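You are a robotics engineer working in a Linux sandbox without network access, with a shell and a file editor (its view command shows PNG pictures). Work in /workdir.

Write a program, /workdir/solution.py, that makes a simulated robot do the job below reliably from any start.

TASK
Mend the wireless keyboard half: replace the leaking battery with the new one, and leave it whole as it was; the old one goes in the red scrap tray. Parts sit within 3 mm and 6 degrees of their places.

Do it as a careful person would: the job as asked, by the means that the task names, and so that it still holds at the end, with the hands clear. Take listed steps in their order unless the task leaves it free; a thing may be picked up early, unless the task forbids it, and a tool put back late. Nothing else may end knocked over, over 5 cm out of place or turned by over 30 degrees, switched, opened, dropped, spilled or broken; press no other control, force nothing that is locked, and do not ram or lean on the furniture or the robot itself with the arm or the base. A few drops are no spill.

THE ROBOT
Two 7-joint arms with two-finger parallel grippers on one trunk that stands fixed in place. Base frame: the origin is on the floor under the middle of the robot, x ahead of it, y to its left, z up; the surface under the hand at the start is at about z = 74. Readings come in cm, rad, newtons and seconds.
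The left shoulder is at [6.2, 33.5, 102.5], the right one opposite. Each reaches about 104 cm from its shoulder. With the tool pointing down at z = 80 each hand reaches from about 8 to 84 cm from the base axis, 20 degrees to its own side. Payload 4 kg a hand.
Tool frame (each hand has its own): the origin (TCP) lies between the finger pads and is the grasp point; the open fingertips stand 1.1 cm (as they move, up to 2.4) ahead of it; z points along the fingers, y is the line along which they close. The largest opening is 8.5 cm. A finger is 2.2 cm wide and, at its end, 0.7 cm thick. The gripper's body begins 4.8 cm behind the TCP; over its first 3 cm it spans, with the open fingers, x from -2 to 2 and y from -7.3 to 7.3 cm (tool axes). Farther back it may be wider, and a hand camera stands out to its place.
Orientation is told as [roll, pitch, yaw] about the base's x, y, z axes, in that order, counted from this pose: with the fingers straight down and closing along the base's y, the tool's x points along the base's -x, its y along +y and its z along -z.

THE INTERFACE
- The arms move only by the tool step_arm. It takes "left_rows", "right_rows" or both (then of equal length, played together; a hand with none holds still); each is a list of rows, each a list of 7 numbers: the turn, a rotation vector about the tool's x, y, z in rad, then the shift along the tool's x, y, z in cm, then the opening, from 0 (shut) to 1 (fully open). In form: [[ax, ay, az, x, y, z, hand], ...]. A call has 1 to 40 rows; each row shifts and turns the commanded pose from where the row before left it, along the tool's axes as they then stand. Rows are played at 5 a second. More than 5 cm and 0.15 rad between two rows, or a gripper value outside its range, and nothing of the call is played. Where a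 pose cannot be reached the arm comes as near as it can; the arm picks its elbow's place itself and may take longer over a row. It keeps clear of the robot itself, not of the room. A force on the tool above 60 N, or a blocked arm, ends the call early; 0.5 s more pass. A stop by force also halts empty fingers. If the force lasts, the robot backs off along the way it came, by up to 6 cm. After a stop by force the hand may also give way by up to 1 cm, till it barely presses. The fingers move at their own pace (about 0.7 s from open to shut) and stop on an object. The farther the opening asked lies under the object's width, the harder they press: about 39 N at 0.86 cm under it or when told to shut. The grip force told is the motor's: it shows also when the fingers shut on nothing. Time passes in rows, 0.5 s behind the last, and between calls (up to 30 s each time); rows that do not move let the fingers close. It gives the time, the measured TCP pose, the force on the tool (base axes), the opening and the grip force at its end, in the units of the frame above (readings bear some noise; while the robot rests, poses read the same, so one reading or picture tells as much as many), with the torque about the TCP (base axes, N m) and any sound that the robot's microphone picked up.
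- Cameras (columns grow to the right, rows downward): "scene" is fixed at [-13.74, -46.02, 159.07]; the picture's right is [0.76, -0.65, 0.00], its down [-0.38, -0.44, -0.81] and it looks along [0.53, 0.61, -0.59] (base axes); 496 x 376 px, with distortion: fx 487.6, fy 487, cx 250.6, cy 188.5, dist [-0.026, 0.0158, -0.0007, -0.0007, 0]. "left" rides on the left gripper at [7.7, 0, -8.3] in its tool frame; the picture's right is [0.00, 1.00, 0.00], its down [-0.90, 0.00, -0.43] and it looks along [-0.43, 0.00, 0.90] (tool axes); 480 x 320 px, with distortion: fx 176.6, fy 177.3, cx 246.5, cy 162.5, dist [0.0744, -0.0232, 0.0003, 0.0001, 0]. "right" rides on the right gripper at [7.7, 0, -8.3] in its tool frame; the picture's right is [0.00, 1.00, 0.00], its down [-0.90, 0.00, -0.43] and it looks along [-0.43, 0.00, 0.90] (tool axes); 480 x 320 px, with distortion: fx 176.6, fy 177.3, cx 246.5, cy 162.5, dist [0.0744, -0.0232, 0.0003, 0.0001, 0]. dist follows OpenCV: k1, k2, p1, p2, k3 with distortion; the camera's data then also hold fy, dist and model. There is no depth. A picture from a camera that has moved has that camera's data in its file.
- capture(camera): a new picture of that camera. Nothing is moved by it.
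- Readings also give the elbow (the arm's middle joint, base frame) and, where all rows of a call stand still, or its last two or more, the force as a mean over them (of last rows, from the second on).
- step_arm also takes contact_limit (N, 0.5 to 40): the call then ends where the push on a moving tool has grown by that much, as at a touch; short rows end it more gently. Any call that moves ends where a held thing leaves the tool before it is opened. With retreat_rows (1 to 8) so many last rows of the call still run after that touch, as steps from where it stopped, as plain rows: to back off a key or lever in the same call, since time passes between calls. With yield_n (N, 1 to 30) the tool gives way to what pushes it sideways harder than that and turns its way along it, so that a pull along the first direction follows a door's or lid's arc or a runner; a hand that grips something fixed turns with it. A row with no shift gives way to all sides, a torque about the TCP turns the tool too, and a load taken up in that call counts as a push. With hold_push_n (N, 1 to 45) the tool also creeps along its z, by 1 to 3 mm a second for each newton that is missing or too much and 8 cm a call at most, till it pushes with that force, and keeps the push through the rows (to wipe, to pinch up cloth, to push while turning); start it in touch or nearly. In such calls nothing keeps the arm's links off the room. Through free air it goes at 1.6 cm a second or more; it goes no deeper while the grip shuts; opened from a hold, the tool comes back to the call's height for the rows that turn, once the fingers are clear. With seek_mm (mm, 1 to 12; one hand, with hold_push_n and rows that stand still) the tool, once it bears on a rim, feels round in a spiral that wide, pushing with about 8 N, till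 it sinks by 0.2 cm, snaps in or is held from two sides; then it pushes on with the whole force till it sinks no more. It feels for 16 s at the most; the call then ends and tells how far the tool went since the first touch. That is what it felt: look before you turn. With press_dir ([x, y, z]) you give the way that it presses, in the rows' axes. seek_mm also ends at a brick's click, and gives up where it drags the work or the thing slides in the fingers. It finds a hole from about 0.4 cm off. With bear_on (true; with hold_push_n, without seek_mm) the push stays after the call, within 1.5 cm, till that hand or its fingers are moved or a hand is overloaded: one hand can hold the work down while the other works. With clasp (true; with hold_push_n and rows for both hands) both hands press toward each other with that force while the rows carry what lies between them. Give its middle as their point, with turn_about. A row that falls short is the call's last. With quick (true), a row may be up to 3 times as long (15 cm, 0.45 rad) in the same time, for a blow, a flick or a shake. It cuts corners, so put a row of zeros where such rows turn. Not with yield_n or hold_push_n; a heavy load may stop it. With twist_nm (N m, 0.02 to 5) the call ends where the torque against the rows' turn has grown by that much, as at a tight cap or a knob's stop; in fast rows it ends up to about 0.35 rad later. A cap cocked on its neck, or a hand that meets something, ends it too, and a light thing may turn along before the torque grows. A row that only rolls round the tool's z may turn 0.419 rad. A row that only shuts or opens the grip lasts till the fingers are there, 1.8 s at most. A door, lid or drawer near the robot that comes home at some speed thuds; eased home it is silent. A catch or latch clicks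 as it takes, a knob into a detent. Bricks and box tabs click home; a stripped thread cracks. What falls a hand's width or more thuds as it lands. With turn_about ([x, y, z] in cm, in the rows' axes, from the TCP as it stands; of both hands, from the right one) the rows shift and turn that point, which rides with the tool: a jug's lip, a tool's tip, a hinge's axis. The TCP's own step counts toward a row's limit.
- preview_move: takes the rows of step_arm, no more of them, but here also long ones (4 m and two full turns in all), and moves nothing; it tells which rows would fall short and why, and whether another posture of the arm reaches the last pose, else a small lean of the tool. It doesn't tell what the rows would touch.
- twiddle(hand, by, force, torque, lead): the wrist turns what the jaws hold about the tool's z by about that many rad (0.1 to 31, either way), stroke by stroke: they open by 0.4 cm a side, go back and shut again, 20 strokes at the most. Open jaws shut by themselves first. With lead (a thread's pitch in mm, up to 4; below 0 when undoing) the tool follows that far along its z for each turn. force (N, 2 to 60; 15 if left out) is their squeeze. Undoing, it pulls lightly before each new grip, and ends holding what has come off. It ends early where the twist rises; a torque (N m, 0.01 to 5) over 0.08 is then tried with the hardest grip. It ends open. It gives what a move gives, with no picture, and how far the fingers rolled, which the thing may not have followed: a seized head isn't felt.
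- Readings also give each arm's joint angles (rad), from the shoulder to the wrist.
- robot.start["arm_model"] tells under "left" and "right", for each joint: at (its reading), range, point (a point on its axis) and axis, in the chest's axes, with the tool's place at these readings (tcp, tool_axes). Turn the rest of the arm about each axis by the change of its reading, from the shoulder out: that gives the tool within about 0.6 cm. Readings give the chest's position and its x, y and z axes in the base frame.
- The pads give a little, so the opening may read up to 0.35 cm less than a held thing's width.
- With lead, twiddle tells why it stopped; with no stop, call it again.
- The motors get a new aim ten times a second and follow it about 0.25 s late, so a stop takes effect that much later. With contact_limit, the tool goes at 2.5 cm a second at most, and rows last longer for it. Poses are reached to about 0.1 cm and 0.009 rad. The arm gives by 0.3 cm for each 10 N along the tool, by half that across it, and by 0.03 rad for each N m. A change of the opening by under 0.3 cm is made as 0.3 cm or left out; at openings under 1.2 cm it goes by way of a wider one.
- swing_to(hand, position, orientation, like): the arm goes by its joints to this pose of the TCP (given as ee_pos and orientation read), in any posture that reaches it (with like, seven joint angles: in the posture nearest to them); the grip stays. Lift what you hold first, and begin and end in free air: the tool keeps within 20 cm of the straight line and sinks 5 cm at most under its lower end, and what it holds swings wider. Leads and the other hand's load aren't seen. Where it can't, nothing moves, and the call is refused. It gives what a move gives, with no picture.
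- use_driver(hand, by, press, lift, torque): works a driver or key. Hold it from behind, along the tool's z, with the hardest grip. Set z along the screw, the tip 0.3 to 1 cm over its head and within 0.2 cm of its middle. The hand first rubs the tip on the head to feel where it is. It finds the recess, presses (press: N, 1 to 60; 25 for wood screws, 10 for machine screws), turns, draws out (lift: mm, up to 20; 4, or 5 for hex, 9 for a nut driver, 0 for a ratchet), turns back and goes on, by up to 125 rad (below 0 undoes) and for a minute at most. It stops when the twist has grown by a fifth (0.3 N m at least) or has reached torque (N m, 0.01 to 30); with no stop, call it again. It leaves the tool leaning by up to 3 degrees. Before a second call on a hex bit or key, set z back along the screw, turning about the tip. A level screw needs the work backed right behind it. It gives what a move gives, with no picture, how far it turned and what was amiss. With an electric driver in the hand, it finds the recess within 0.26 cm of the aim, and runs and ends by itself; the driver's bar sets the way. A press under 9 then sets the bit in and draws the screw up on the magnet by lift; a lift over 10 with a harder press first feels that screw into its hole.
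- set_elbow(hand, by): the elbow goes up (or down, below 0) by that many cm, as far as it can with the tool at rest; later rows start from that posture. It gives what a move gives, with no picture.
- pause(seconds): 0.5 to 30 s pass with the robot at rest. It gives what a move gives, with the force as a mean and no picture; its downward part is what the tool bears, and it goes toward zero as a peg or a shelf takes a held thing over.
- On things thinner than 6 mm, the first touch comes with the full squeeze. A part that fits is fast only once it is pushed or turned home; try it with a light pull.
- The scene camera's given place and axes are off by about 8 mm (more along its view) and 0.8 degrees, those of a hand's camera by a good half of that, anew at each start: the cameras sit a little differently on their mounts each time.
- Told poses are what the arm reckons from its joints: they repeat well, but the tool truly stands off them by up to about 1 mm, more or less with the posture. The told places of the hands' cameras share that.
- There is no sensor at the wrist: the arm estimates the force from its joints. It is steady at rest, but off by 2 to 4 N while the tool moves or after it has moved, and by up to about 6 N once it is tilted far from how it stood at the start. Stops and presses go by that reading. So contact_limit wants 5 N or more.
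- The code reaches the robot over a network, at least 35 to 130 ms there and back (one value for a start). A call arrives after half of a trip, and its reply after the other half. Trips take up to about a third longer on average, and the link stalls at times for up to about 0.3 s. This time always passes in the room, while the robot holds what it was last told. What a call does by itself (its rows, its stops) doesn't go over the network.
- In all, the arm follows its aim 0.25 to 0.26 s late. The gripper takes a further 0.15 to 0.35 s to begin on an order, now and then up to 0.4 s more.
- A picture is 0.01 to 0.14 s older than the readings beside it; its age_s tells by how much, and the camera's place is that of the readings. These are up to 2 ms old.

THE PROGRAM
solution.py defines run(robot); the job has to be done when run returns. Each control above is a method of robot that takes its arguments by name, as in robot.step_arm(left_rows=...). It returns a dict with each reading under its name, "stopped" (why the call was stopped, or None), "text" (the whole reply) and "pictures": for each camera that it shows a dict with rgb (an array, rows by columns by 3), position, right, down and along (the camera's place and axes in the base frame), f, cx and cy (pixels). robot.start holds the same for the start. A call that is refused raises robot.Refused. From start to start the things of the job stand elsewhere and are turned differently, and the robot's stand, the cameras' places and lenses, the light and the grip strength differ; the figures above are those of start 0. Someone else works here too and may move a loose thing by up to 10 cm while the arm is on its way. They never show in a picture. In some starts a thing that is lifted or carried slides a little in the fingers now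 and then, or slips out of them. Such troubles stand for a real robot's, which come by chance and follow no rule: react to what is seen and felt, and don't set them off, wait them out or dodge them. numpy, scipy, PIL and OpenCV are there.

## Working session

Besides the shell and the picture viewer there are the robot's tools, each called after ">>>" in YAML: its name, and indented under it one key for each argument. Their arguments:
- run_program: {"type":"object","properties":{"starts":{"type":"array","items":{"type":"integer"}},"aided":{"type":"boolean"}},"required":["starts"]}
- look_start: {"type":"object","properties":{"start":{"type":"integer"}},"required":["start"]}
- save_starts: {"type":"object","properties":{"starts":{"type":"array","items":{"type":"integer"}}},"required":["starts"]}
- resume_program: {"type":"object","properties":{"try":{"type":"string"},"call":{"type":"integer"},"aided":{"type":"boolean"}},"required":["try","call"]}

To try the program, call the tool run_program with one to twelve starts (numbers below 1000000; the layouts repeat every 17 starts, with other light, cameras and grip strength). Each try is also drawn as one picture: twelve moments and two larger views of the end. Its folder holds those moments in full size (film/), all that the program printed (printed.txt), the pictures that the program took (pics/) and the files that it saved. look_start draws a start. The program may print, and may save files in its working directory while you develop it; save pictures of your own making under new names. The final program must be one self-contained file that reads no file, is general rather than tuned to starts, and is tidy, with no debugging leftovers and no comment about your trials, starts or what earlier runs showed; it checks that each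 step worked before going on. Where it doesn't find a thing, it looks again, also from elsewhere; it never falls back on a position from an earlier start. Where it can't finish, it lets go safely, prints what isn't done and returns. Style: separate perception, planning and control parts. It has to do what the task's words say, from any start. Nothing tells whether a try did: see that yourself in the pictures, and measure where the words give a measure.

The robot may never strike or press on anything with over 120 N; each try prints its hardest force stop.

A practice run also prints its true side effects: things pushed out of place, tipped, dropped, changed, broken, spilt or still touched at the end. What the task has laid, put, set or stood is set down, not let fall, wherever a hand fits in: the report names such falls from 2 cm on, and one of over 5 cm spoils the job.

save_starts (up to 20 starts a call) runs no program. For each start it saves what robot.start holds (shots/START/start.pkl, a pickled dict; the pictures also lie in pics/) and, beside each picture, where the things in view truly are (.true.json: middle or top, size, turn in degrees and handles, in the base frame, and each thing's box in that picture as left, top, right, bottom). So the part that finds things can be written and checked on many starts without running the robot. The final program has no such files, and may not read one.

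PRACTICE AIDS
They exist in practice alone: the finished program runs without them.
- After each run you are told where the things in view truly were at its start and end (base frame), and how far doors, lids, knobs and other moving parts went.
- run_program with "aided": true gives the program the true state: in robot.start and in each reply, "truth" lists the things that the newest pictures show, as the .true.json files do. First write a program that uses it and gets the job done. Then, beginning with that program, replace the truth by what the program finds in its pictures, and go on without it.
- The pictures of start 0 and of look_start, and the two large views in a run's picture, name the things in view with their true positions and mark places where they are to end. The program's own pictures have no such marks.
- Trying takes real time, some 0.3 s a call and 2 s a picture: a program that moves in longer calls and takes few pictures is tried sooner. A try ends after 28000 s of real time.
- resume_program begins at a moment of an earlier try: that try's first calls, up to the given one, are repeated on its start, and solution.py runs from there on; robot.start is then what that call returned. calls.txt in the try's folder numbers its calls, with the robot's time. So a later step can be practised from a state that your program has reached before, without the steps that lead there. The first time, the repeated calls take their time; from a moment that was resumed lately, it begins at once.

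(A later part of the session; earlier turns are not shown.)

```bash
cd /workdir && cat dev/src/30_perception.py
```

```text
# =============================================================================
# Perception
# =============================================================================

TOLD_LEVEL = 74.0        # the table's height as the robot's description gives it
LEAFLET_SLOPE = 0.72     # the leaflets lean back by this much for each cm of height
CELL_WIDTH = 52.0        # from the wall to the yellow line
LEAST_SUPPORT = 0.17     # share of its edges that a thing has to show where it is not expected
TUMBLE_REACH = 11.0      # how far round a point a tumbled part is sought
LEAST_EVIDENCE = 0.3     # colour score that a tumbled part has to reach for each pixel
FOREIGN_HEIGHT = 3.5     # of the things beyond the yellow line
RANGE_ERROR = 0.15       # of a part's distance from the hand camera

# Colour, lowest and highest hue, least saturation.
HUES = ((RED, 335, 370, 0.28), (ORANGE, 10, 38, 0.25), (YELLOW, 38, 75, 0.25), (GREEN, 95, 158, 0.1),
        (MAT, 158, 205, 0.15), (BLUE, 208, 245, 0.28), (PURPLE, 248, 310, 0.2))

# For each kind of edge, its filter across the edge, in half pixels from the inside out.
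SHARP = (0, 0, 0, 0, 0.4, 0.6, 0, -0.6, -0.4, 0, 0, 0, 0)
EDGE_FILTERS = np.array([SHARP, (0, 0, 0, -0.5, 0, 0.25, 0.5, 0.25, 0, -0.5, 0, 0, 0), SHARP, SHARP])

# How far a pose may be off: shifts along and turns about the thing's own axes.
LYING = np.array([1, 1, 1e-3, 1e-4, 1e-4, 0.3])
STANDING = np.array([1, 1, 0.7, 0.012, 0.012, 0.2])
HELD = np.array([1, 1, 0.5, 0.03, 0.03, 0.05])


def white_balance(rgb):
    """Gains that make the palest fifth of a picture grey."""
    pixels = cv2.blur(rgb, (5, 5)).reshape(-1, 3).astype(float)
    pixels = pixels[pixels.max(axis=1) < 245]
    paleness = pixels.min(axis=1)
    white = np.median(pixels[paleness >= np.percentile(paleness, 80)], axis=0)
    return (white.mean() / white).astype(np.float32)


class Picture:
    """One picture with its camera's geometry and a colour class for each pixel."""

    def __init__(self, data, gains, mount=np.eye(4), hand=None):
        self.told = pose(data["position"])
        self.told[:3, :3] = Rotation.from_matrix(np.transpose([data["right"], data["down"], data["along"]])).as_matrix()
        self.mount = mount   # the camera's true pose in the axes of its told one
        self.hand = [] if hand is None else [hand]
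        self.lens = np.array([[data["f"], 0, data["cx"]], [0, data.get("fy", data["f"]), data["cy"]], [0, 0, 1]])
        self.distortion = np.array(data.get("dist", np.zeros(5)), float)
        rgb = cv2.GaussianBlur(np.float32(data["rgb"]), (0, 0), 0.6) * gains
        self.rgb = rgb / np.float32(np.percentile(rgb.max(axis=2), 70))
        hue, saturation, value = cv2.split(cv2.cvtColor(self.rgb, cv2.COLOR_RGB2HSV))
        self.colours = np.where(value < 0.55, DARK, LIGHT)
        for colour, low, high, least in HUES:
            self.colours[((hue - low) % 360 < high - low) & (saturation > least) & (saturation * value > 0.08)] = colour
        self.extent = np.array(value.shape[::-1])

    @property
    def camera(self):
        return self.told @ self.mount

    @property
    def eye(self):
        return self.camera[:3, 3]

    def project(self, points):
        local = apply(inv(self.camera), points)
        x, y = np.moveaxis(local[..., :2] / np.maximum(local[..., 2:], 1e-2), -1, 0)
        k1, k2, p1, p2, k3 = self.distortion
        r2 = np.minimum(x * x + y * y, 3.5)
        radial = 1 + r2 * (k1 + r2 * (k2 + r2 * k3)) + np.clip(2 * p1 * y + 2 * p2 * x, -0.1, 0.1)
        return np.stack([x * radial + p2 * r2, y * radial + p1 * r2], axis=-1) @ self.lens[:2, :2] + self.lens[:2, 2]

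    def rays(self, pixels):
        flat = cv2.undistortPoints(np.array(pixels, float).reshape(-1, 1, 2), self.lens, self.distortion)[:, 0]
        rays = np.c_[flat, np.ones(len(flat))] @ self.camera[:3, :3].T
        return rays / norm(rays, axis=1, keepdims=True)

    def shows(self, pixels, border=0):
        return ((pixels >= border) & (pixels <= self.extent - 1 - border)).all(axis=-1)

    def colours_at(self, pixels):
        """The colour class of each pixel, 0 outside the picture."""
        column, row = np.moveaxis(np.clip(np.rint(pixels), 0, self.extent - 1).astype(int), -1, 0)
        return self.colours[row, column] * self.shows(pixels)


class Bench:
    """The mat with the wall at its left end and the leaflets leaning at its back.

    Its frame lies in the front corner at the wall: x runs to the back, y into the wall.
    """
    PITCH = 0.4

    def __init__(self, pictures, level):
        self.level = level
        self.grid = np.stack(np.meshgrid(np.arange(5, 125, self.PITCH), np.arange(-95, 95, self.PITCH), [level],
                                         indexing="ij"), axis=-1)[:, :, 0]
        self.seen = np.zeros(self.grid.shape[:2], int)
        for picture in pictures:
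            self.add(picture)
        mat = self.grid[self.seen & MAT > 0]
        if len(mat) * self.PITCH ** 2 < 400:
            raise Setback("the mat is not in view")
        turn = yawed(max(np.radians(np.arange(-75, 75, 0.5)), key=lambda angle: self._straightness(mat, angle)))
        local = apply(inv(turn), mat)
        self.frame = turn @ pose((np.percentile(local[:, 0], 0.2), np.percentile(local[:, 1], 99.8), level))
        local = apply(inv(self.frame), mat)
        lanes = [local[abs(local[:, 1] + share * CELL_WIDTH) < 0.5, 0] for share in np.linspace(0.25, 0.8, 29)]
        self.depth = np.percentile([lane.max(initial=0) for lane in lanes], 65)
        if self.depth < KEYBOARD.size[0]:
            raise Setback("too little of the mat is in view")

    @staticmethod
    def _straightness(mat, angle):
        """How much of the mat lines the front and the left edge if the bench is turned so."""
        x, y, _ = apply(yawed(-angle), mat).T
        front, left = np.percentile(x, 0.1), np.percentile(y, 99.9)
        return (front > 12) * (np.sum(x < front + 1.5) + np.sum(y > left - 1.5))

    def add(self, picture):
        """Note where this picture shows the mat or the yellow line on it."""
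        colours = picture.colours_at(picture.project(self.grid)) & (MAT | YELLOW)
        self.seen |= colours * cv2.morphologyEx(np.uint8(colours > 0), cv2.MORPH_OPEN, np.ones((3, 3)))

    @property
    def bare(self):
        return cv2.morphologyEx(np.uint8(self.seen > 0), cv2.MORPH_CLOSE, np.ones((3, 3))) > 0

    def cells(self, points):
        """Indices into the grid of the cells under these points."""
        cell = np.rint((points[..., :2] - self.grid[0, 0, :2]) / self.PITCH).astype(int)
        return tuple(np.moveaxis(np.clip(cell, 0, np.array(self.seen.shape) - 1), -1, 0))

    def beyond_line(self, points):
        return apply(inv(self.frame), points)[..., 1] < -CELL_WIDTH - 3

    def foreign(self, points):
        """Whether points lie over something beyond the yellow line."""
        return self.beyond_line(points) & ~self.bare[self.cells(points)]

    def plain(self, points):
        """Whether points lie on this job's part of the mat, where it has been seen bare."""
        return ~self.beyond_line(points) & self.bare[self.cells(points)] & (self.room(points) > 2)

    def holds(self, points):
        """Whether points lie over the mat and in front of wall and leaflets, give or take a camera's error."""
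        x, y, _ = np.moveaxis(apply(inv(self.frame), points), -1, 0)
        return np.all((x > -4) & (y > -CELL_WIDTH - 25) & (self.room(points) > -2))

    def room(self, points):
        """Distance of points from the wall and the leaflets."""
        x, y, z = np.moveaxis(apply(inv(self.frame), points), -1, 0)
        return np.minimum(-y, (self.depth + LEAFLET_SLOPE * z - x) / np.hypot(1, LEAFLET_SLOPE))

    def over(self, along, height):
        """A point over the middle line of the mat; along is 0 at the wall, 1 at the yellow line."""
        return apply(self.frame, (self.depth / 2, -along * CELL_WIDTH, height))


def evolve(score, vary, places, scales):
    """Evolve poses toward the best score; vary changes poses by six random numbers each."""
    random = np.random.default_rng(0)
    for scale in scales:
        best = places[np.argsort(-score(places), kind="stable")[:8]]
        parents = np.repeat(best, 10, axis=0)
        places = np.concatenate([best, vary(parents, scale * random.normal(size=(len(parents), 6)))])
    return places[np.argmax(score(places))]


class Window:
    """A grid of pixels round a point, against which poses of a shape are scored by colour.

    Colours that the solids account for hardly count; given the bench, nor do those beside the bare mat.
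    """

    def __init__(self, picture, shape, centre, radius, solids, bench=None):
        self.shape, self.eye = shape, picture.eye
        rim = [(radius * np.cos(angle), radius * np.sin(angle), z)
               for angle in np.arange(12) * np.pi / 6 for z in (0, shape.size[2])]
        rim = np.clip(picture.project(centre + rim), -0.3 * picture.extent, 1.3 * picture.extent)
        axes = np.linspace(rim.min(axis=0), rim.max(axis=0), 44).T
        pixels = np.rint(np.stack(np.meshgrid(*axes), axis=-1).reshape(-1, 2))
        self.rays = picture.rays(pixels)
        sight, background = first_hit(self.eye, self.rays, solids + picture.hand)
        if bench:
            ground = self.eye + self.rays * (self.eye[2] - bench.level) / np.maximum(-self.rays[:, 2:], 0.05)
            background = np.where(background, background, np.where(bench.plain(ground), YELLOW, ANY_COLOUR))
        self.sight = sight * picture.shows(pixels)
        colours = picture.colours_at(pixels)
        self.right = np.array([colours & patch.colours > 0 for patch in shape.patches])
        self.wrong = np.array([colours & (patch.colours | patch.tolerated) == 0 for patch in shape.patches])
        weights = np.outer([patch.weight for patch in shape.patches], np.where(colours & background, 0.05, 1))
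        self.gain = np.where(self.right, weights, np.where(self.wrong, -1, -0.2))

    def _paint(self, places):
        """The patch that each pixel's ray would meet (-1 for none), and whether nothing hides it."""
        distance, x, y, from_above = cast(self.shape.boxes, places, self.eye, self.rays)
        met = np.isfinite(distance) - 1
        from_above &= np.isfinite(distance)
        for number, patch in enumerate(self.shape.patches[1:], 1):
            x0, x1, y0, y1 = patch.area
            met[(x0 <= x) & (x <= x1) & (y0 <= y) & (y <= y1) & from_above] = number
        return met, distance < self.sight + 0.15

    def scores(self, places):
        met, visible = self._paint(places)
        return (self.gain[met, np.arange(len(self.rays))] * visible).sum(axis=1)

    def area(self, place):
        met, visible = self._paint(place[None])
        return np.sum(visible & (met >= 0))

    def verdict(self, place, strict=False):
        """Whether the colours bear a pose out, or None if it is hidden.

        Glare may wash colours out, so unless the test is strict, one cue is enough.
        """
        (met,), (visible,) = self._paint(place[None])
        covered = met == np.arange(len(self.right))[:, None]
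        full, shown, right, wrong = ((covered & mask).sum(axis=1)
                                     for mask in (True, visible, visible & self.right, visible & self.wrong))
        least = np.array([patch.least_share for patch in self.shape.patches])
        if shown.sum() < max(30, (0.6 if strict else 0.4) * full.sum()):
            return None
        plain, borne_out = shown > 15, right >= least * shown
        agrees = borne_out[plain].all() if strict else True
        return bool(agrees and (plain & borne_out)[list(self.shape.cues)].any() and wrong.sum() < 0.22 * shown.sum())

    def climb(self, places, freedom, scales):
        """Evolve poses toward the best score. Height varies along the line of sight."""
        def vary(parents, change):
            change = change * np.where(freedom > 0.025, freedom, 0)
            children = parents @ pose(change[:, :3] * (1, 1, 0), change[:, 3:] * (2, 2, 1))
            sight = self.eye - children[:, :3, 3]
            children[:, :3, 3] += sight / sight[:, 2:] * change[:, 2:3]
            return children[abs(children[:, 2, 3] - places[0, 2, 3]) < 2.3 * freedom[2] + 0.1]

        return evolve(self.scores, vary, places, scales)


def match_edges(picture, edges, place, radius):
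    """Seek each edge sample along its normal: the pixels found, the normals and their trust."""
    points, outward = apply(place, edges[:, :3]), edges[:, 3:6] @ place[:3, :3].T
    pixels = picture.project(points)
    along = picture.project(points + 0.05 * np.cross(place[:3, 2], outward)) - pixels
    along /= norm(along, axis=1, keepdims=True) + 1e-12
    normal = np.c_[-along[:, 1], along[:, 0]]
    steps = np.arange(-radius - 3.5, radius + 3.6, 0.5)
    profile = 0
    for aside in (-0.8, 0, 0.8):
        probes = np.float32((pixels + aside * along)[:, None] + steps[:, None] * normal[:, None])
        colours = cv2.remap(picture.rgb, probes, None, cv2.INTER_CUBIC, borderMode=cv2.BORDER_REPLICATE)
        profile = profile + (colours * edges[:, None, 6:9]).sum(axis=2) / 3
    windows = np.lib.stride_tricks.sliding_window_view(profile, EDGE_FILTERS.shape[1], axis=1)
    response = np.einsum("nsk,nk->ns", windows, EDGE_FILTERS[edges[:, 9].astype(int)])
    before, at, after, steps = response[:, :-2], response[:, 1:-1], response[:, 2:], steps[7:-7]
    merit = at * (at >= before) * (at >= after) * np.exp(-(steps / radius) ** 2)
    best = np.arange(len(edges)), merit.argmax(axis=1)
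    bend = np.minimum(before[best] - 2 * at[best] + after[best], -1e-9)
    shift = steps[best[1]] + np.clip(0.25 * (before[best] - after[best]) / bend, -0.25, 0.25)
    return pixels + shift[:, None] * normal, normal, (merit[best] > 0.015) * np.minimum(at[best] / 0.12, 1)


def fit_edges(picture, shape, place, expected, freedom, solids):
    """Refine a pose to a fraction of a pixel; freedom tells how far it may be from the expected one.

    Returns the pose and how many edge samples bear it out.
    """
    points = apply(place, shape.edges[:, :3] + (0, 0, 0.06))
    outward = shape.edges[:, 3:6] @ place[:3, :3].T
    sight = points - picture.eye
    usable = shape.edges[:, 9] != np.where((sight * outward).sum(axis=1) > 0, NEAR, FAR)
    usable &= picture.shows(picture.project(points), border=5)
    solids = solids + picture.hand + [Solid(place, shape.boxes)]
    for side in (-0.15 * (shape.edges[:, 9:] != NEAR), 0.15):
        rays = sight + side * outward
        length = norm(rays, axis=1)
        usable &= first_hit(picture.eye, rays / length[:, None], solids)[0] > length - 0.15
    edges = shape.edges[usable]
    if len(edges) < 8:
        return place, 0
    nudges = pose(1e-3 * np.eye(6)[:, :3], 1e-3 * np.eye(6)[:, 3:])
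    for radius in (6, 4, 2, 1.5) if shape is KEYBOARD else (3, 2, 1.5):
        found, normal, trust = match_edges(picture, edges, place, radius)

        def misses(candidate):
            apart = ((picture.project(apply(candidate, edges[:, :3])) - found) * normal).sum(axis=1)
            return np.r_[apart, 0.4 * offset(expected, candidate) / freedom]

        for _ in range(4):
            miss = misses(place)
            slope = np.array([misses(place @ nudge) - miss for nudge in nudges]).T / 1e-3
            weight = np.r_[trust / (1 + (miss[:-6] / (0.25 * radius)) ** 2), np.ones(6)]
            change = -np.linalg.solve(slope.T @ (slope * weight[:, None]), slope.T @ (miss * weight))
            place = place @ pose(change[:3], change[3:])
    return place, weight[:-6].sum()


def follow(picture, shape, expected, freedom, solids, strict=False):
    """Fit a thing near where it is expected: its pose, and the support for that (0 if hidden or refuted)."""
    window = Window(picture, shape, expected[:3, 3], norm(shape.size[:2]) / 2 + 0.8, solids)
    if window.verdict(expected) is None:
        return expected, 0
    rough = window.climb(expected[None], freedom, (0.5, 0.35, 0.25, 0.15, 0.1, 0.06))
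    starts = [rough, expected] + [rough @ pose((0, slot * SLOT_PITCH, 0)) for slot in (-1, 1) if shape is GUARD]
    fits = [fit_edges(picture, shape, start, expected, freedom, solids) for start in starts]
    fits = [(place, support) for place, support in fits if window.verdict(place, strict)]
    return max(fits, key=lambda fit: fit[1] * max(window.scores(fit[0][None])[0], 1), default=(expected, 0))


def follow_held(picture, part, expected, gripped, closing_axis, solids):
    """The pose of a part in the fingers, or None; gripped is its pose if it has not stirred in them.

    A picture tells a small part's direction far better than its distance, so the distance is
    weighed against what a grip allows: the pads centre the part, and it may sag between them.
    """
    place, support = follow(picture, part, expected, HELD, solids)
    if not support:
        return None
    sight = part.size[2] * UP - apply(inv(place), picture.eye)
    sight /= norm(sight)
    stiffness = (RANGE_ERROR / np.array([0.05, 0.05, 0.4])) ** 2 * (np.arange(3) != closing_axis)
    return place @ pose(sight * (stiffness * offset(place, gripped)[:3] @ sight) / (stiffness @ sight ** 2 + 1))


def cue_points(picture, shape, colours, bench):
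    """Points on the bench under the largest blobs of these colours that could belong to the thing."""
    found = []
    mask = cv2.morphologyEx(np.uint8(picture.colours & colours > 0), cv2.MORPH_OPEN, np.ones((2, 2)))
    _, _, stats, centres = cv2.connectedComponentsWithStats(mask)
    for blob in np.flatnonzero(stats[1:, cv2.CC_STAT_AREA] >= 10) + 1:
        ray = picture.rays(centres[blob])[0]
        depth = picture.eye[2] - bench.level
        distance = (depth - 0.8 * shape.size[2]) / max(-ray[2], 0.05)
        point = picture.eye + np.r_[distance * ray[:2], -depth]
        area = stats[blob, cv2.CC_STAT_AREA] * (distance / picture.lens[0, 0]) ** 2 * (ray @ picture.camera[:3, 2]) ** 3
        if bench.holds(point) and 0.005 < area / (shape.size[0] * shape.size[1]) < 2.5:
            found.append((area, point))
    return [point for _, point in sorted(found, key=lambda entry: -entry[0])[:5]]


def search(picture, shape, bench, freedom, solids):
    """Seek a thing anywhere on the bench: its pose, or None."""
    random = np.random.default_rng(0)
    half = np.array(shape.size) / 2
    best, best_support = None, LEAST_SUPPORT * np.sum(shape.edges[:, 9] != NEAR)
    for patch in (shape.patches[number] for number in shape.cues):
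        low, high = np.clip(block(*patch.area, 0, 0), -half, half)
        for point in cue_points(picture, shape, patch.colours, bench):
            window = Window(picture, shape, point, 1.7 * norm(half[:2]), solids)
            guesses = (pose(point, random.uniform(-np.pi, np.pi, (400, 1)) * UP)
                       @ pose(-low - random.uniform(0.15, 0.85, (400, 3)) * (high - low)))
            rough = window.climb(guesses, LYING, (1, 1, 0.7, 0.7, 0.5))
            for quarter in range(4 // shape.symmetry):
                turned = window.climb((rough @ yawed(quarter * np.pi / 2))[None], freedom, (0.7, 0.5, 0.3, 0.2))
                if window.verdict(turned):
                    place, support = follow(picture, shape, turned, freedom, solids, strict=True)
                    if support > best_support and bench.holds(apply(place, block_points(shape.boxes[0], np.inf))):
                        best, best_support = place, support
    return best


def search_tumbled(pictures, part, middle, world):
    """Seek a part that may lie anyhow round a point in pictures from several sides: its pose, or None."""
    random = np.random.default_rng(0)
    solids = world.solids(part)
    body = np.vstack([block_points(box, 2) for box in part.boxes])

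    def score(places):
        gap = world.gap(np.array([apply(place, body) for place in places]), part).min(axis=1)
        sunk_or_afloat = abs(gap - np.clip(gap, -0.1, 0.9))
        return sum(window.scores(places) for window in windows) / (1 + sunk_or_afloat)

    def vary(parents, change):
        return pose(change[:, :3]) @ parents @ part.turned(0.5 * change[:, 3:])

    def best_of(starts, spread, scales):
        spots = random.uniform((-spread, -spread, 0), (spread, spread, 2.5), (starts, 400, 3)) + middle
        fits = np.array([evolve(score, vary, pose(each) @ part.turned(Rotation.random(400, random).as_rotvec()), scales)
                         for each in spots])
        return fits[np.argmax(score(fits))]

    windows = [Window(picture, part, middle, TUMBLE_REACH + 2, solids, world.bench) for picture in pictures]
    centre = part.corners(best_of(6, TUMBLE_REACH, (1.5, 1, 0.7))).mean(axis=0)
    middle = np.r_[centre[:2], middle[2]]
    windows = [Window(picture, part, centre, norm(part.size) / 2 + 1.2, solids, world.bench) for picture in pictures]
    rough = best_of(5, 0.7, np.geomspace(0.7, 0.1, 9))
    twins = [evolve(score, vary, (rough @ part.turned(turn))[None], np.geomspace(0.25, 0.03, 9))
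             for turn in np.pi * np.eye(4, 3)]
    if part is GUARD:
        # Its colours are the same from above and from below; only the slots tell its top.
        twins.sort(key=tilt)
        supports = [fit_edges(picture, part, twins[0], twins[0], HELD, solids)[1] for picture in pictures]
        twins = twins[:2] if max(supports) > 0.4 * len(part.edges) else twins[2:]
    scores = score(np.array(twins))
    place = twins[np.argmax(scores)]
    return place if scores.max() > LEAST_EVIDENCE * max(sum(window.area(place) for window in windows), 300) else None


def calibrate(pictures, sightings):
    """Find the camera's true mount from the keyboard's apparent poses in several pictures.

    Returns the mount and the keyboard's pose, which also gives the height of the table.
    """
    if len(pictures) < 3:
        raise Setback("the keyboard was seen too seldom")
    relative = [inv(picture.camera) @ sighting for picture, sighting in zip(pictures, sightings)]

    def unpack(x):
        return pose(x[:3], x[3:6]), sightings[0] @ pose(x[6:9], x[9:])

    def scatter(x):
        mount, keyboard = unpack(x)
        return np.array([offset(keyboard, picture.told @ mount @ seen) for picture, seen in zip(pictures, relative)])

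    def misses(x):
        keyboard = unpack(x)[1]
        return np.r_[(scatter(x) / (0.03, 0.03, 0.06, 0.006, 0.006, 0.002)).ravel(), x[:3] / 0.8, x[3:6] / 0.015,
                     keyboard[:2, 2] / 0.003, (keyboard[2, 3] - TOLD_LEVEL) / 0.15]

    solution = least_squares(misses, np.zeros(12)).x
    if norm(scatter(solution)[:, :3], axis=1).max() > 0.3:
        raise Setback("the views of the keyboard do not agree")
    return unpack(solution)


class World:
    """What is known of the bench and of where the things are."""

    def __init__(self, bench):
        self.bench = bench
        self.places = {}
        self.hosts = {part: KEYBOARD for part in (GUARD, BOARD, OLD_BATTERY)}   # what a part is lodged in
        self.tumbled = set()     # parts that may lie askew or on other things

    def solids(self, *without):
        return [Solid(place, shape.boxes, shape.patches[0].colours | DARK * (shape is not TRAY))
                for shape, place in self.places.items() if shape not in without]

    def gap(self, points, part):
        """Distance of points from the table and from all things but this part."""
        gaps = [block_distance(box, apply(inv(place), points)) for place, boxes, _ in self.solids(part) for box in boxes]
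        return np.min(gaps + [points[..., 2] - self.bench.level - FOREIGN_HEIGHT * self.bench.foreign(points)], axis=0)

    def top(self, part):
        """The height of the tallest thing but this part."""
        tops = [shape.corners(place)[:, 2].max() for shape, place in self.places.items() if shape is not part]
        return max(tops + [self.bench.level + KEYBOARD.size[2]])

    def seat(self, part):
        return self.places[KEYBOARD] @ pose((SEAT_X, 0, part.seat))

    def lodgers(self, host):
        return [part for part in self.hosts if self.hosts[part] is host]

    def record(self, shape, place):
        """Note a pose (of a symmetric thing's equal ones, that nearest to its last); lodged parts go along."""
        last = self.places.get(shape, place)
        twins = [place @ yawed(2 * np.pi * turn / shape.symmetry) for turn in range(shape.symmetry)]
        place = self.places[shape] = min(twins, key=lambda twin: norm(offset(last, twin)[3:]))
        for part in self.lodgers(shape):
            self.places[part] = self.seat(part) if shape is KEYBOARD else place @ inv(last) @ self.places[part]

    def levelled(self, place):
        return pose((*place[:2, 3], self.bench.level), lean_and_yaw(place)[1] * UP)

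    def lies_in(self, part, host):
        """Whether a part lies on its seat in the keyboard, in the tray, or (with no host) on the mat."""
        place = self.places[part]
        if host is KEYBOARD:
            return near(self.seat(part), place, 0.5 if part.clicks else 0.2, 0.07)
        if host is TRAY:
            corners = part.corners(inv(self.places[TRAY]) @ place)
            return abs(corners[:, :2]).max() < TRAY_HALF_WIDTH + 0.3 and np.sort(corners[:, 2])[3] < TRAY_FLOOR + 0.8
        return place[2, 3] < self.bench.level + 0.25 and tilt(place) < 0.2

    def window(self, picture, shape, bench=None):
        return Window(picture, shape, self.places[shape][:3, 3], norm(shape.size[:2]) / 2, self.solids(shape), bench)

    def locate(self, picture, shape):
        """Find a thing in a picture, where it was or anywhere else, and note its pose.

        Of a tumbled part one picture tells only whether it is still there.
        """
        place = self.places.get(shape)
        if shape in self.tumbled:
            window = self.window(picture, shape, self.bench)
            return window.scores(place[None])[0] > LEAST_EVIDENCE * window.area(place) - 30
        freedom = STANDING if shape is KEYBOARD else LYING
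        if place is not None:
            expected = self.levelled(place) if shape is KEYBOARD else place
            fitted, support = follow(picture, shape, expected, freedom, self.solids(shape))
            place = fitted if support and near(expected, fitted, 0.7, 0.3) else None
        if place is None:
            place = search(picture, shape, self.bench, freedom, self.solids(shape, *self.lodgers(shape)))
        if place is not None:
            self.record(shape, place)
        return place is not None

    def locate_tumbled(self, pictures, part, middle):
        """Find a part in whatever pose round a point, and note whether it has tumbled."""
        place = search_tumbled(pictures, part, middle, self)
        if place is not None:
            self.record(part, place)
            if self.lies_in(part, None):
                self.record(part, self.levelled(place))
                self.tumbled.discard(part)
        return place is not None

    def review(self, picture, *without):
        """Seek again whatever this picture shows to be gone from its place."""
        self.bench.add(picture)
        for shape in [shape for shape in self.places if shape not in (*without, *self.hosts)]:
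            if self.window(picture, shape).verdict(self.places[shape]) is False:
                self.locate(picture, shape)
```

```bash
cd /workdir && cat dev/src/40_planning.py
```

```text
# =============================================================================
# Planning
# =============================================================================

ELBOW_SWIVEL = 0.55      # the elbow leans this far to the right, away from the wall
WALL_MARGIN = 1.0
THING_MARGIN = 0.1
FINGER_GAP = 0.65        # between each pad and a part before the fingers shut
NARROW_GAP = 0.3         # the same where there is little room
LEANS = np.radians([0, 12, -12, 24, -24, 35, -35, 45, -45, 55, -55])


class Chain:
    """The kinematics of one arm."""

    def __init__(self, start, hand):
        model = start["arm_model"][hand]
        chest = pose(start["chest position"])
        chest[:3, :3] = np.transpose(start["chest axes"])
        tool = pose(model["tcp"])
        tool[:3, :3] = np.transpose(model["tool_axes"])
        self.tool = chest @ tool
        self.at, self.limits = np.array(model["at"]), np.array(model["range"])
        self.limits[5, 0] = 0    # a wrist that straightens flings the forearm round
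        self.points, self.axes = apply(chest, model["point"]), model["axis"] @ chest[:3, :3].T
        self.shoulder = self.points[1]
        self.wrist = apply(inv(self.tool), self.points[5])
        self.length = norm(self.points[3] - self.points[1]) + norm(self.points[5] - self.points[3])

    def forward(self, joints):
        """The tool's pose, and a point on and the axis of each joint."""
        turns = pose(turn=self.axes * (joints - self.at)[:, None])
        turns[:, :3, 3] = self.points - np.einsum("nij,nj->ni", turns[:, :3, :3], self.points)
        links = np.array(list(itertools.accumulate(turns, np.matmul)))
        return (links[-1] @ self.tool, np.einsum("nij,nj->ni", links[:, :3, :3], self.points) + links[:, :3, 3],
                np.einsum("nij,nj->ni", links[:, :3, :3], self.axes))

    def stretch(self, tool):
        """From the shoulder to the wrist."""
        return apply(tool, self.wrist) - self.shoulder

    def posture(self, tool, seed):
        """Joint angles for a tool pose with the elbow leaning away from the wall, or None."""
        stretch = self.stretch(tool)
        if norm(stretch) > self.length:
            return None
        right = np.cross(stretch, UP)
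        normal = Rotation.from_rotvec(ELBOW_SWIVEL * stretch / norm(stretch)).apply(right / norm(right))
        joints = np.array(seed, float)
        for _ in range(60):
            reached, points, axes = self.forward(joints)
            miss = np.r_[(tool - reached)[:3, 3] / 30, reached[:3, :3] @ offset(reached, tool)[3:],
                         (points[1] - points[3]) @ normal / 30]
            if joints[1] < -0.05:
                joints[:3] = joints[0] + np.pi, -joints[1], joints[2] + np.pi
                continue
            if norm(miss) < 2e-3:
                if wrapped(joints[5]) < 0:
                    joints[4:] = joints[4] + np.pi, -joints[5], joints[6] + np.pi
                return wrapped(joints)
            slope = np.c_[np.cross(axes, reached[:3, 3] - points) / 30, axes,
                          np.cross(axes, points[3] - points) @ normal / 30 * (np.arange(7) < 3)].T
            change = np.linalg.solve(slope.T @ slope + 1e-4 * np.eye(7), slope.T @ miss)
            joints += change * min(1, 0.4 / abs(change).max())
            joints[3] = max(joints[3], 0.2)
        return None

    def bearing(self, point):
        return np.arctan2(point[1] - self.shoulder[1], point[0] - self.shoulder[0])

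    def facing(self, joints, goal):
        """This posture, turned about the first joint till the hand lies in the direction of a pose."""
        turn = self.bearing(goal[:3, 3]) - self.bearing(self.forward(joints)[0][:3, 3])
        return np.r_[joints[0] + turn * self.axes[0, 2], joints[1:]]

    def elbow_astray(self, joints):
        """Whether the elbow leans toward the wall."""
        elbow, wrist = self.forward(joints)[1][[3, 5]] - self.shoulder
        return elbow @ np.cross(wrist, UP) < 0

    def leeway(self, joints):
        """The least angle by which any joint stays inside its range."""
        return min((joints - self.limits[:, 0]).min(), (self.limits[:, 1] - joints).min())


class Grasp(NamedTuple):
    hold: np.ndarray         # the tool's pose in the part's axes
    span: float
    stance: np.ndarray       # the part's pose when this grasp has set it down at the origin
    lean: float              # of the tool in that stance
    gap: float = FINGER_GAP

    @property
    def closing_axis(self):
        return np.argmax(abs(self.hold[:3, 1]))

    @property
    def across(self):
        """Whether the fingers are at the long sides, the only way that fits the keyboard."""
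        return self.closing_axis == 0

    @property
    def opening(self):
        return min(self.span + 2 * self.gap, FULL_OPENING) if self.span else 0.0


def grasp_at(span, height, quarter, lean, shift=0.0, stance=np.eye(4)):
    """Fingertips that come down to a height over the table, leaning about the line they close along."""
    tips = pose((shift, 0, height + PAD_HALF_WIDTH * abs(np.sin(lean))), (0, lean, 0))
    hold = inv(stance) @ yawed(quarter * np.pi / 2) @ tips @ pose(fingertip(span) * UP) @ FINGERS_DOWN
    return Grasp(hold, span, stance, abs(lean))


def grasps(part):
    """Grasps at the middle of an upright part, the least leaning first."""
    return [grasp_at(part.size[1 - quarter % 2], part.grip, quarter, lean, np.clip(-2 * lean, -0.7, 0.7))
            for lean in LEANS for quarter in range(4)]


@functools.cache
def makeshift_grasps(part):
    """Grasps all over a part, for setting it down on any of its faces, each with its firmness from 0 to 1."""
    body, found = block_points(part.boxes[0], 0.2), []
    for turn in np.pi / 2 * np.array([(0, 0, 0), (0, 1, 0), (0, -1, 0), (1, 0, 0), (-1, 0, 0), (0, 2, 0)]):
        corners = part.corners(part.turned(turn))
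        stance, size = raised(part.turned(turn), -corners[:, 2].min()), np.ptp(corners, axis=0).round(2)
        for quarter, lean, share, height in itertools.product(range(4), LEANS, np.linspace(-0.6, 0.6, 9),
                                                              np.arange(0.35, size[2] - 0.5, max(0.6, size[2] / 7))):
            grasp = grasp_at(size[1 - quarter % 2], height, quarter, lean, share * size[quarter % 2], stance)
            x, _, z = apply(inv(grasp.hold), body).T
            depth = fingertip(grasp.span) - z
            padded = (abs(x) < PAD_HALF_WIDTH) & (depth > 0)
            if padded.any() and depth[abs(x) < 2].max() < 4.3 and lowest(stance @ grasp.hold, grasp.span) > 0.3:
                found.append((grasp, min(depth[padded].max(), np.ptp(x[padded]) / 2, 1)))
    return [(grasp, firmness) for grasp, firmness in found if firmness > 0.25]


def lowest(tool, width):
    return apply(tool, hand_points(width, np.inf))[:, 2].min()


def ranked_grasps(part, place, turn_up):
    """Makeshift grasps for a part at this pose over the table; if it is to be turned up, those that do most for that first."""
    def cost(grasp, firmness):
        tool = place @ grasp.hold
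        spare = FULL_OPENING - grasp.span
        return (tilt(tool @ FINGERS_DOWN) ** 2 + grasp.lean ** 2 + abs(tool[2, 1]) - 2 * firmness + 0.3 / spare
                + 0.1 * norm(apply(grasp.hold, fingertip(grasp.span) * UP)[:2]) + 0.05 * part.corners(grasp.stance)[:, 2].max()
                + 3 * turn_up * tilt(grasp.stance))

    usable = [entry for entry in makeshift_grasps(part)
              if tilt(entry[0].stance) < tilt(place) + np.pi / 4 and lowest(place @ entry[0].hold, entry[0].span) > 0.15]
    return [grasp for grasp, _ in sorted(usable, key=lambda entry: cost(*entry))]


def backed_off(part, tool, grasp, by):
    """The tool's pose with the fingers drawn up off a part that lies between them."""
    way = UP - tool[2, 1] * tool[:3, 1]
    way /= norm(way)
    overlap = (part.corners(tool @ inv(grasp.hold)) @ way).max() - (apply(tool, hand_points(grasp.span, np.inf)) @ way).min()
    return pose((overlap + by) * way) @ tool


def hand_room(bench, tool, width):
    """Distance of the hand and the wrist from the wall and the leaflets."""
    return bench.room(apply(tool, hand_points(width, np.inf))).min()


def resting_pose(bench, chain, tool):
    """Where the idle hand waits: swung outward about its shoulder as far as there is room."""
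    outward = np.sign(chain.shoulder[1])
    for angle in (0.9, 0.7, 0.5, 0.3):
        swung = pose(chain.shoulder, outward * angle * UP) @ pose(-chain.shoulder) @ tool
        if hand_room(bench, swung, FULL_OPENING) > 6:
            return swung
    return tool


class Planner:
    """Chooses views, grasps, places and routes for the working arm."""

    def __init__(self, world, arm):
        self.world, self.arm, self.chain = world, arm, arm.chain

    def finger_room(self, tool, widths, part):
        """Distance of the hand from the table and from all things but this part."""
        points = apply(tool, np.vstack([hand_points(width, 0.6) for width in widths]))
        return self.world.gap(points[points[:, 2] < self.world.bench.level + 8], part).min(initial=np.inf)

    def reaches(self, tool, leeway=0.3):
        if norm(self.chain.stretch(tool)) > self.chain.length - 3 * leeway:
            return False
        joints = self.chain.posture(tool, self.arm.joints)
        return joints is not None and self.chain.leeway(joints) > leeway

    def allows(self, part, place, grasp, slack=0.0):
        """Whether the hand can hold a part so at this place, open there and rise from there."""
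        tool = place @ grasp.hold
        return (hand_room(self.world.bench, tool, grasp.opening) > WALL_MARGIN - slack
                and self.finger_room(tool, (grasp.span + 0.3, grasp.opening), part) > THING_MARGIN - slack
                and all(self.reaches(each, 0.3 - slack / 3) for each in (tool, self.hover(tool))))

    def hover(self, tool, part=None, grasp=None):
        """The pose straight over this one at which the hand, with the part that it holds, passes over everything."""
        if part is None:
            return raised(tool, self.world.top(None) + 2.9 - lowest(tool, 0.0))
        low = min(lowest(tool, grasp.span), part.corners(tool @ inv(grasp.hold))[:, 2].min())
        return raised(tool, self.world.top(part) + 0.9 - low)

    def posture(self, tool):
        joints = self.chain.posture(tool, self.arm.joints)
        if joints is None:
            raise Setback("a pose is out of reach")
        return joints

    def roll_to(self, goal):
        return abs(self.posture(goal)[6] - self.arm.joints[6])

    def leg(self, start, goal):
        """Poses along a straight line, turned as the joints would turn them between its ends."""
        first, last = self.posture(start), self.posture(goal)
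        count = int(max(norm((goal - start)[:3, 3]) / 3, abs(last - first).sum() / 0.14)) + 2
        poses = np.array([self.chain.forward(joints)[0] for joints in np.linspace(first, last, count)])
        poses[:, :3, 3] = np.linspace(start[:3, 3], goal[:3, 3], count)
        return [*poses[1:-1], goal]

    def passable(self, poses):
        """Whether the arm can follow these poses and keep off the wall and the leaflets."""
        room = [hand_room(self.world.bench, tool, self.arm.width) for tool in [self.arm.aim] + poses]
        return (min(room) > min(room[0], room[-1], 2 * WALL_MARGIN) - 0.2
                and all(self.reaches(tool, leeway=0.1) for tool in poses))

    def route(self, goal):
        """Poses from the hand to a goal; it steps away from wall and leaflets where it needs room to turn."""
        bench, start = self.world.bench, self.arm.aim

        def in_the_open(tool):
            spot = np.minimum(apply(inv(bench.frame), tool[:3, 3]), (bench.depth - 6, -13, np.inf))
            return pose(apply(bench.frame, spot) - tool[:3, 3]) @ tool

        hubs = [self.view(bench.over(0.55, 0), 12, turn) for turn in (0, -1.5, 1.5)]
        hubs = [[]] + [[hub] for hub in hubs if hub is not None]
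        for hub, aside in itertools.product(hubs, (False, True)):
            stops = [start] + aside * [in_the_open(start)] + hub + aside * [in_the_open(goal)] + [goal]
            if all(self.reaches(tool, leeway=0.1) for tool in stops[1:]):
                poses = [tool for ends in itertools.pairwise(stops) for tool in self.leg(*ends)]
                if self.passable(poses):
                    return poses
        raise Setback("the hand has no way to where it is needed")

    def view(self, point, height, turn, least_lean=0.0, aside=0.0):
        """A pose from which the hand camera sees a point; turn is from the middle of the wrist's range."""
        for lean in least_lean + np.array([0, 0.2, -0.2, 0.4, -0.4, -0.6, 0.6, -0.8]):
            tool = (pose(point, self.chain.bearing(point) * UP) @ pose(turn=(0, -lean, 0))
                    @ yawed(np.pi + turn) @ pose((2.5, aside, height)) @ FINGERS_DOWN)
            if hand_room(self.world.bench, tool, FULL_OPENING) > 3 and self.reaches(tool):
                return tool
        return None

    def first_swings(self):
        """Postures by which the arm comes out from the wall and to a first view over the bench."""
        bench, chain = self.world.bench, self.chain
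        view = self.view(bench.over(0.75, 0), 22, -1.5)
        if view is None:
            raise Unfinished("the bench is out of reach")
        postures = [chain.facing(self.arm.joints, view), chain.posture(view, self.arm.joints)]
        if postures[0][1] < 0:
            # The shoulder is bent the other way; it changes over with the upper arm upright.
            upright = np.mean(postures, axis=0)
            upright[[1, 4, 5]] = 0, 0, np.pi - upright[3]
            postures.insert(1, chain.facing(upright, view))
        sweep = np.linspace(postures[:-1], postures[1:], 15).reshape(-1, 7)
        if min(hand_room(bench, chain.forward(joints)[0], FULL_OPENING) for joints in sweep) < 2:
            raise Unfinished("the arm has no room over the bench")
        return postures

    def calibration_views(self):
        middle = self.world.places[KEYBOARD][:3, 3]
        views = (self.view(middle, 12.5, turn, lean) for turn, lean in ((-1.6, 0), (-0.5, 0.4), (0.5, 0), (1.6, 0.2)))
        return [view for view in views if view is not None]

    def search_views(self, shape):
        """Poses from which to look for a thing, those near its last place first."""
        bench = self.world.bench
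        last = self.world.places[shape][:3, 3] if shape in self.world.places else bench.over(0.5, 0)
        spots = sorted((bench.over(along, 0) for along in (0.3, 0.55, 0.8, 1.05)), key=lambda spot: norm(spot - last))
        views = (self.view(spot, height, turn) for height, turns in ((19, (-1.5, 0.3)), (12, (1.6, -0.8)))
                 for spot in spots for turn in turns)
        return (view for view in views if view is not None)

    def rounds(self, part):
        """Points round which to look for a tumbled part, its last place first, each with views from all sides."""
        bench, last = self.world.bench, self.world.levelled(self.world.places[part])[:3, 3]
        spots = apply(bench.frame, [(x, y, 0) for x in (7, bench.depth - 8) for y in np.linspace(-10, -CELL_WIDTH - 4, 4)])
        for spot in sorted([last, *spots], key=lambda spot: norm(spot - last)):
            views = (self.view(spot, 10.5, turn, aside=aside) for turn in (-1.5, 1.5) for aside in (8, -8))
            yield spot, [view for view in views if view is not None]

    def berths(self, part, host, grasp):
        """The poses at which a part is rightly in the keyboard or in the tray."""
        if host is KEYBOARD:
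            return [self.world.seat(part)] * int(grasp.across)
        if host is TRAY and abs(grasp.stance[2, 2]) > 0.9:
            return [self.world.places[TRAY] @ pose(TRAY_FLOOR * UP, quarter * np.pi / 2 * UP) @ grasp.stance
                    for quarter in range(4)]
        return []

    def berth(self, part, host, grasp, slack=0.0):
        """The berth that this grasp can serve with the least turn, or None."""
        usable = [place for place in self.berths(part, host, grasp) if self.allows(part, place, grasp, slack)]
        return min(usable, key=lambda place: self.roll_to(place @ grasp.hold), default=None)

    def final_grasps(self, part, host):
        """The most upright grasps with which a part can be put into its host."""
        for _, alike in itertools.groupby(grasps(part), key=lambda grasp: grasp.lean):
            usable = [grasp for grasp in alike if self.berth(part, host, grasp) is not None]
            if usable:
                return usable
        raise Unfinished(f"the hand cannot get the {part.name} to the {host.name}")

    def grasp(self, part, host):
        """How to take a part up, and whether it can go into its host so or needs another grip first."""
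        place, bench = self.world.places[part], self.world.bench

        def cost(grasp):
            pads = apply(place @ grasp.hold, [(x, side * (grasp.opening / 2 + y), fingertip(grasp.span))
                                              for side in (-1, 1) for x in (-1, 0, 1) for y in (0, 0.7, 1.4)])
            unseen = np.mean(~bench.bare[bench.cells(pads)]) * (place[2, 3] < bench.level + 0.2)
            return grasp.lean + 0.1 * (not grasp.across) + unseen + 0.03 * self.roll_to(place @ grasp.hold)

        if part not in self.world.tumbled:
            for candidates, final in ((self.final_grasps(part, host) if host else [], True), (grasps(part), False)):
                usable = [grasp for grasp in candidates
                          if (grasp.across or part not in self.world.hosts) and self.allows(part, place, grasp)]
                if usable:
                    return min(usable, key=cost), final
        makeshifts = ranked_grasps(part, raised(place, -bench.level), turn_up=host is not TRAY or tilt(place) < 2.2)
        for gap, slack in ((FINGER_GAP, 0.0), (NARROW_GAP, 0.0), (NARROW_GAP, 0.4)):
            for grasp in makeshifts:
                if self.allows(part, place, grasp._replace(gap=gap), slack):
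                    return grasp._replace(gap=gap), host is TRAY
        raise Setback(f"there is no room to grip the {part.name}")

    def press(self, part):
        """How to set the shut fingers on a part that lies on its seat."""
        for lean in LEANS:
            usable = [grasp for grasp in (grasp_at(0.0, part.size[2], quarter, lean) for quarter in (1, 3))
                      if self.allows(part, self.world.seat(part), grasp)]
            if usable:
                return min(usable, key=lambda grasp: self.roll_to(self.world.seat(part) @ grasp.hold))
        raise Setback(f"there is no room to press on the {part.name}")

    def free_radius(self, part, spots):
        """How far bare mat reaches round each spot if this part is left out."""
        bench = self.world.bench
        free = bench.bare
        for shape, place in self.world.places.items():
            reach = np.array(shape.size[:2]) / 2 + (1.0 if shape in PARTS else 0.0)
            under = (abs(apply(inv(self.world.levelled(place)), bench.grid)[..., :2]) < reach).all(axis=-1)
            free &= ~under | (shape is part)
        radius = cv2.distanceTransform(np.uint8(free), cv2.DIST_L2, 5) * bench.PITCH
        return radius[bench.cells(spots)]

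    def parking(self, part, grasp, host):
        """A free place on the mat from which the part can go on: to its host, or by a turn toward upright."""
        if tilt(grasp.stance) < 0.1:
            ways_on = [self.final_grasps(part, host)]
        else:
            ways_on = [ranked_grasps(part, grasp.stance, turn_up)[:8] for turn_up in (True, False)]
        for onward in ways_on:
            for place, later in self.parking_options(part, grasp, onward, host):
                if self.allows(part, place, grasp, 0.4) and self.allows(part, place, later, -0.15):
                    return place
        raise Setback(f"there is no free place for the {part.name}")

    def parking_options(self, part, grasp, onward, host):
        """Free places, each with an onward grasp: all of the handiest and ever fewer of the others."""
        bench, now = self.world.bench, self.world.places[part]
        goal = self.world.seat(part) if host is KEYBOARD else self.world.places[host]
        local = np.array([(x, y, 0) for x in np.arange(5, bench.depth - 3.5) for y in np.arange(-CELL_WIDTH - 1, -7)])
        spots = apply(bench.frame, local)
        spare = self.free_radius(part, spots) - self.parking_radius(part)
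        cost = (norm(spots - now[:3, 3], axis=1) + norm(spots - goal[:3, 3], axis=1)
                + 8 * np.maximum(1.5 - spare, 0) + 4 * np.maximum(8 - local[:, 0], 0)
                + 3 * np.maximum(5 - CELL_WIDTH - local[:, 1], 0))
        options = []
        for turn, later in itertools.product(np.radians(np.arange(-150, 181, 30)), onward):
            turned = yawed(lean_and_yaw(now @ inv(grasp.stance))[1] + turn) @ grasp.stance
            stretch = np.max([norm(spots + self.chain.stretch(turned @ each.hold), axis=1) for each in (grasp, later)], axis=0)
            options += [(cost[index] + 4 * abs(turn), index, turned, later)
                        for index in np.flatnonzero((spare > 0) & (stretch < self.chain.length - 2))]
        options.sort(key=lambda option: option[0])
        for rank in np.unique(np.geomspace(1, len(options) + 1, 5000).astype(int))[:-1]:
            _, index, turned, later = options[rank - 1]
            yield pose(spots[index]) @ turned, later

    @staticmethod
    def parking_radius(part):
        return max(norm(part.size[:2]) / 2, part.size[0] / 2 + FINGER_GAP + 1.4)
```

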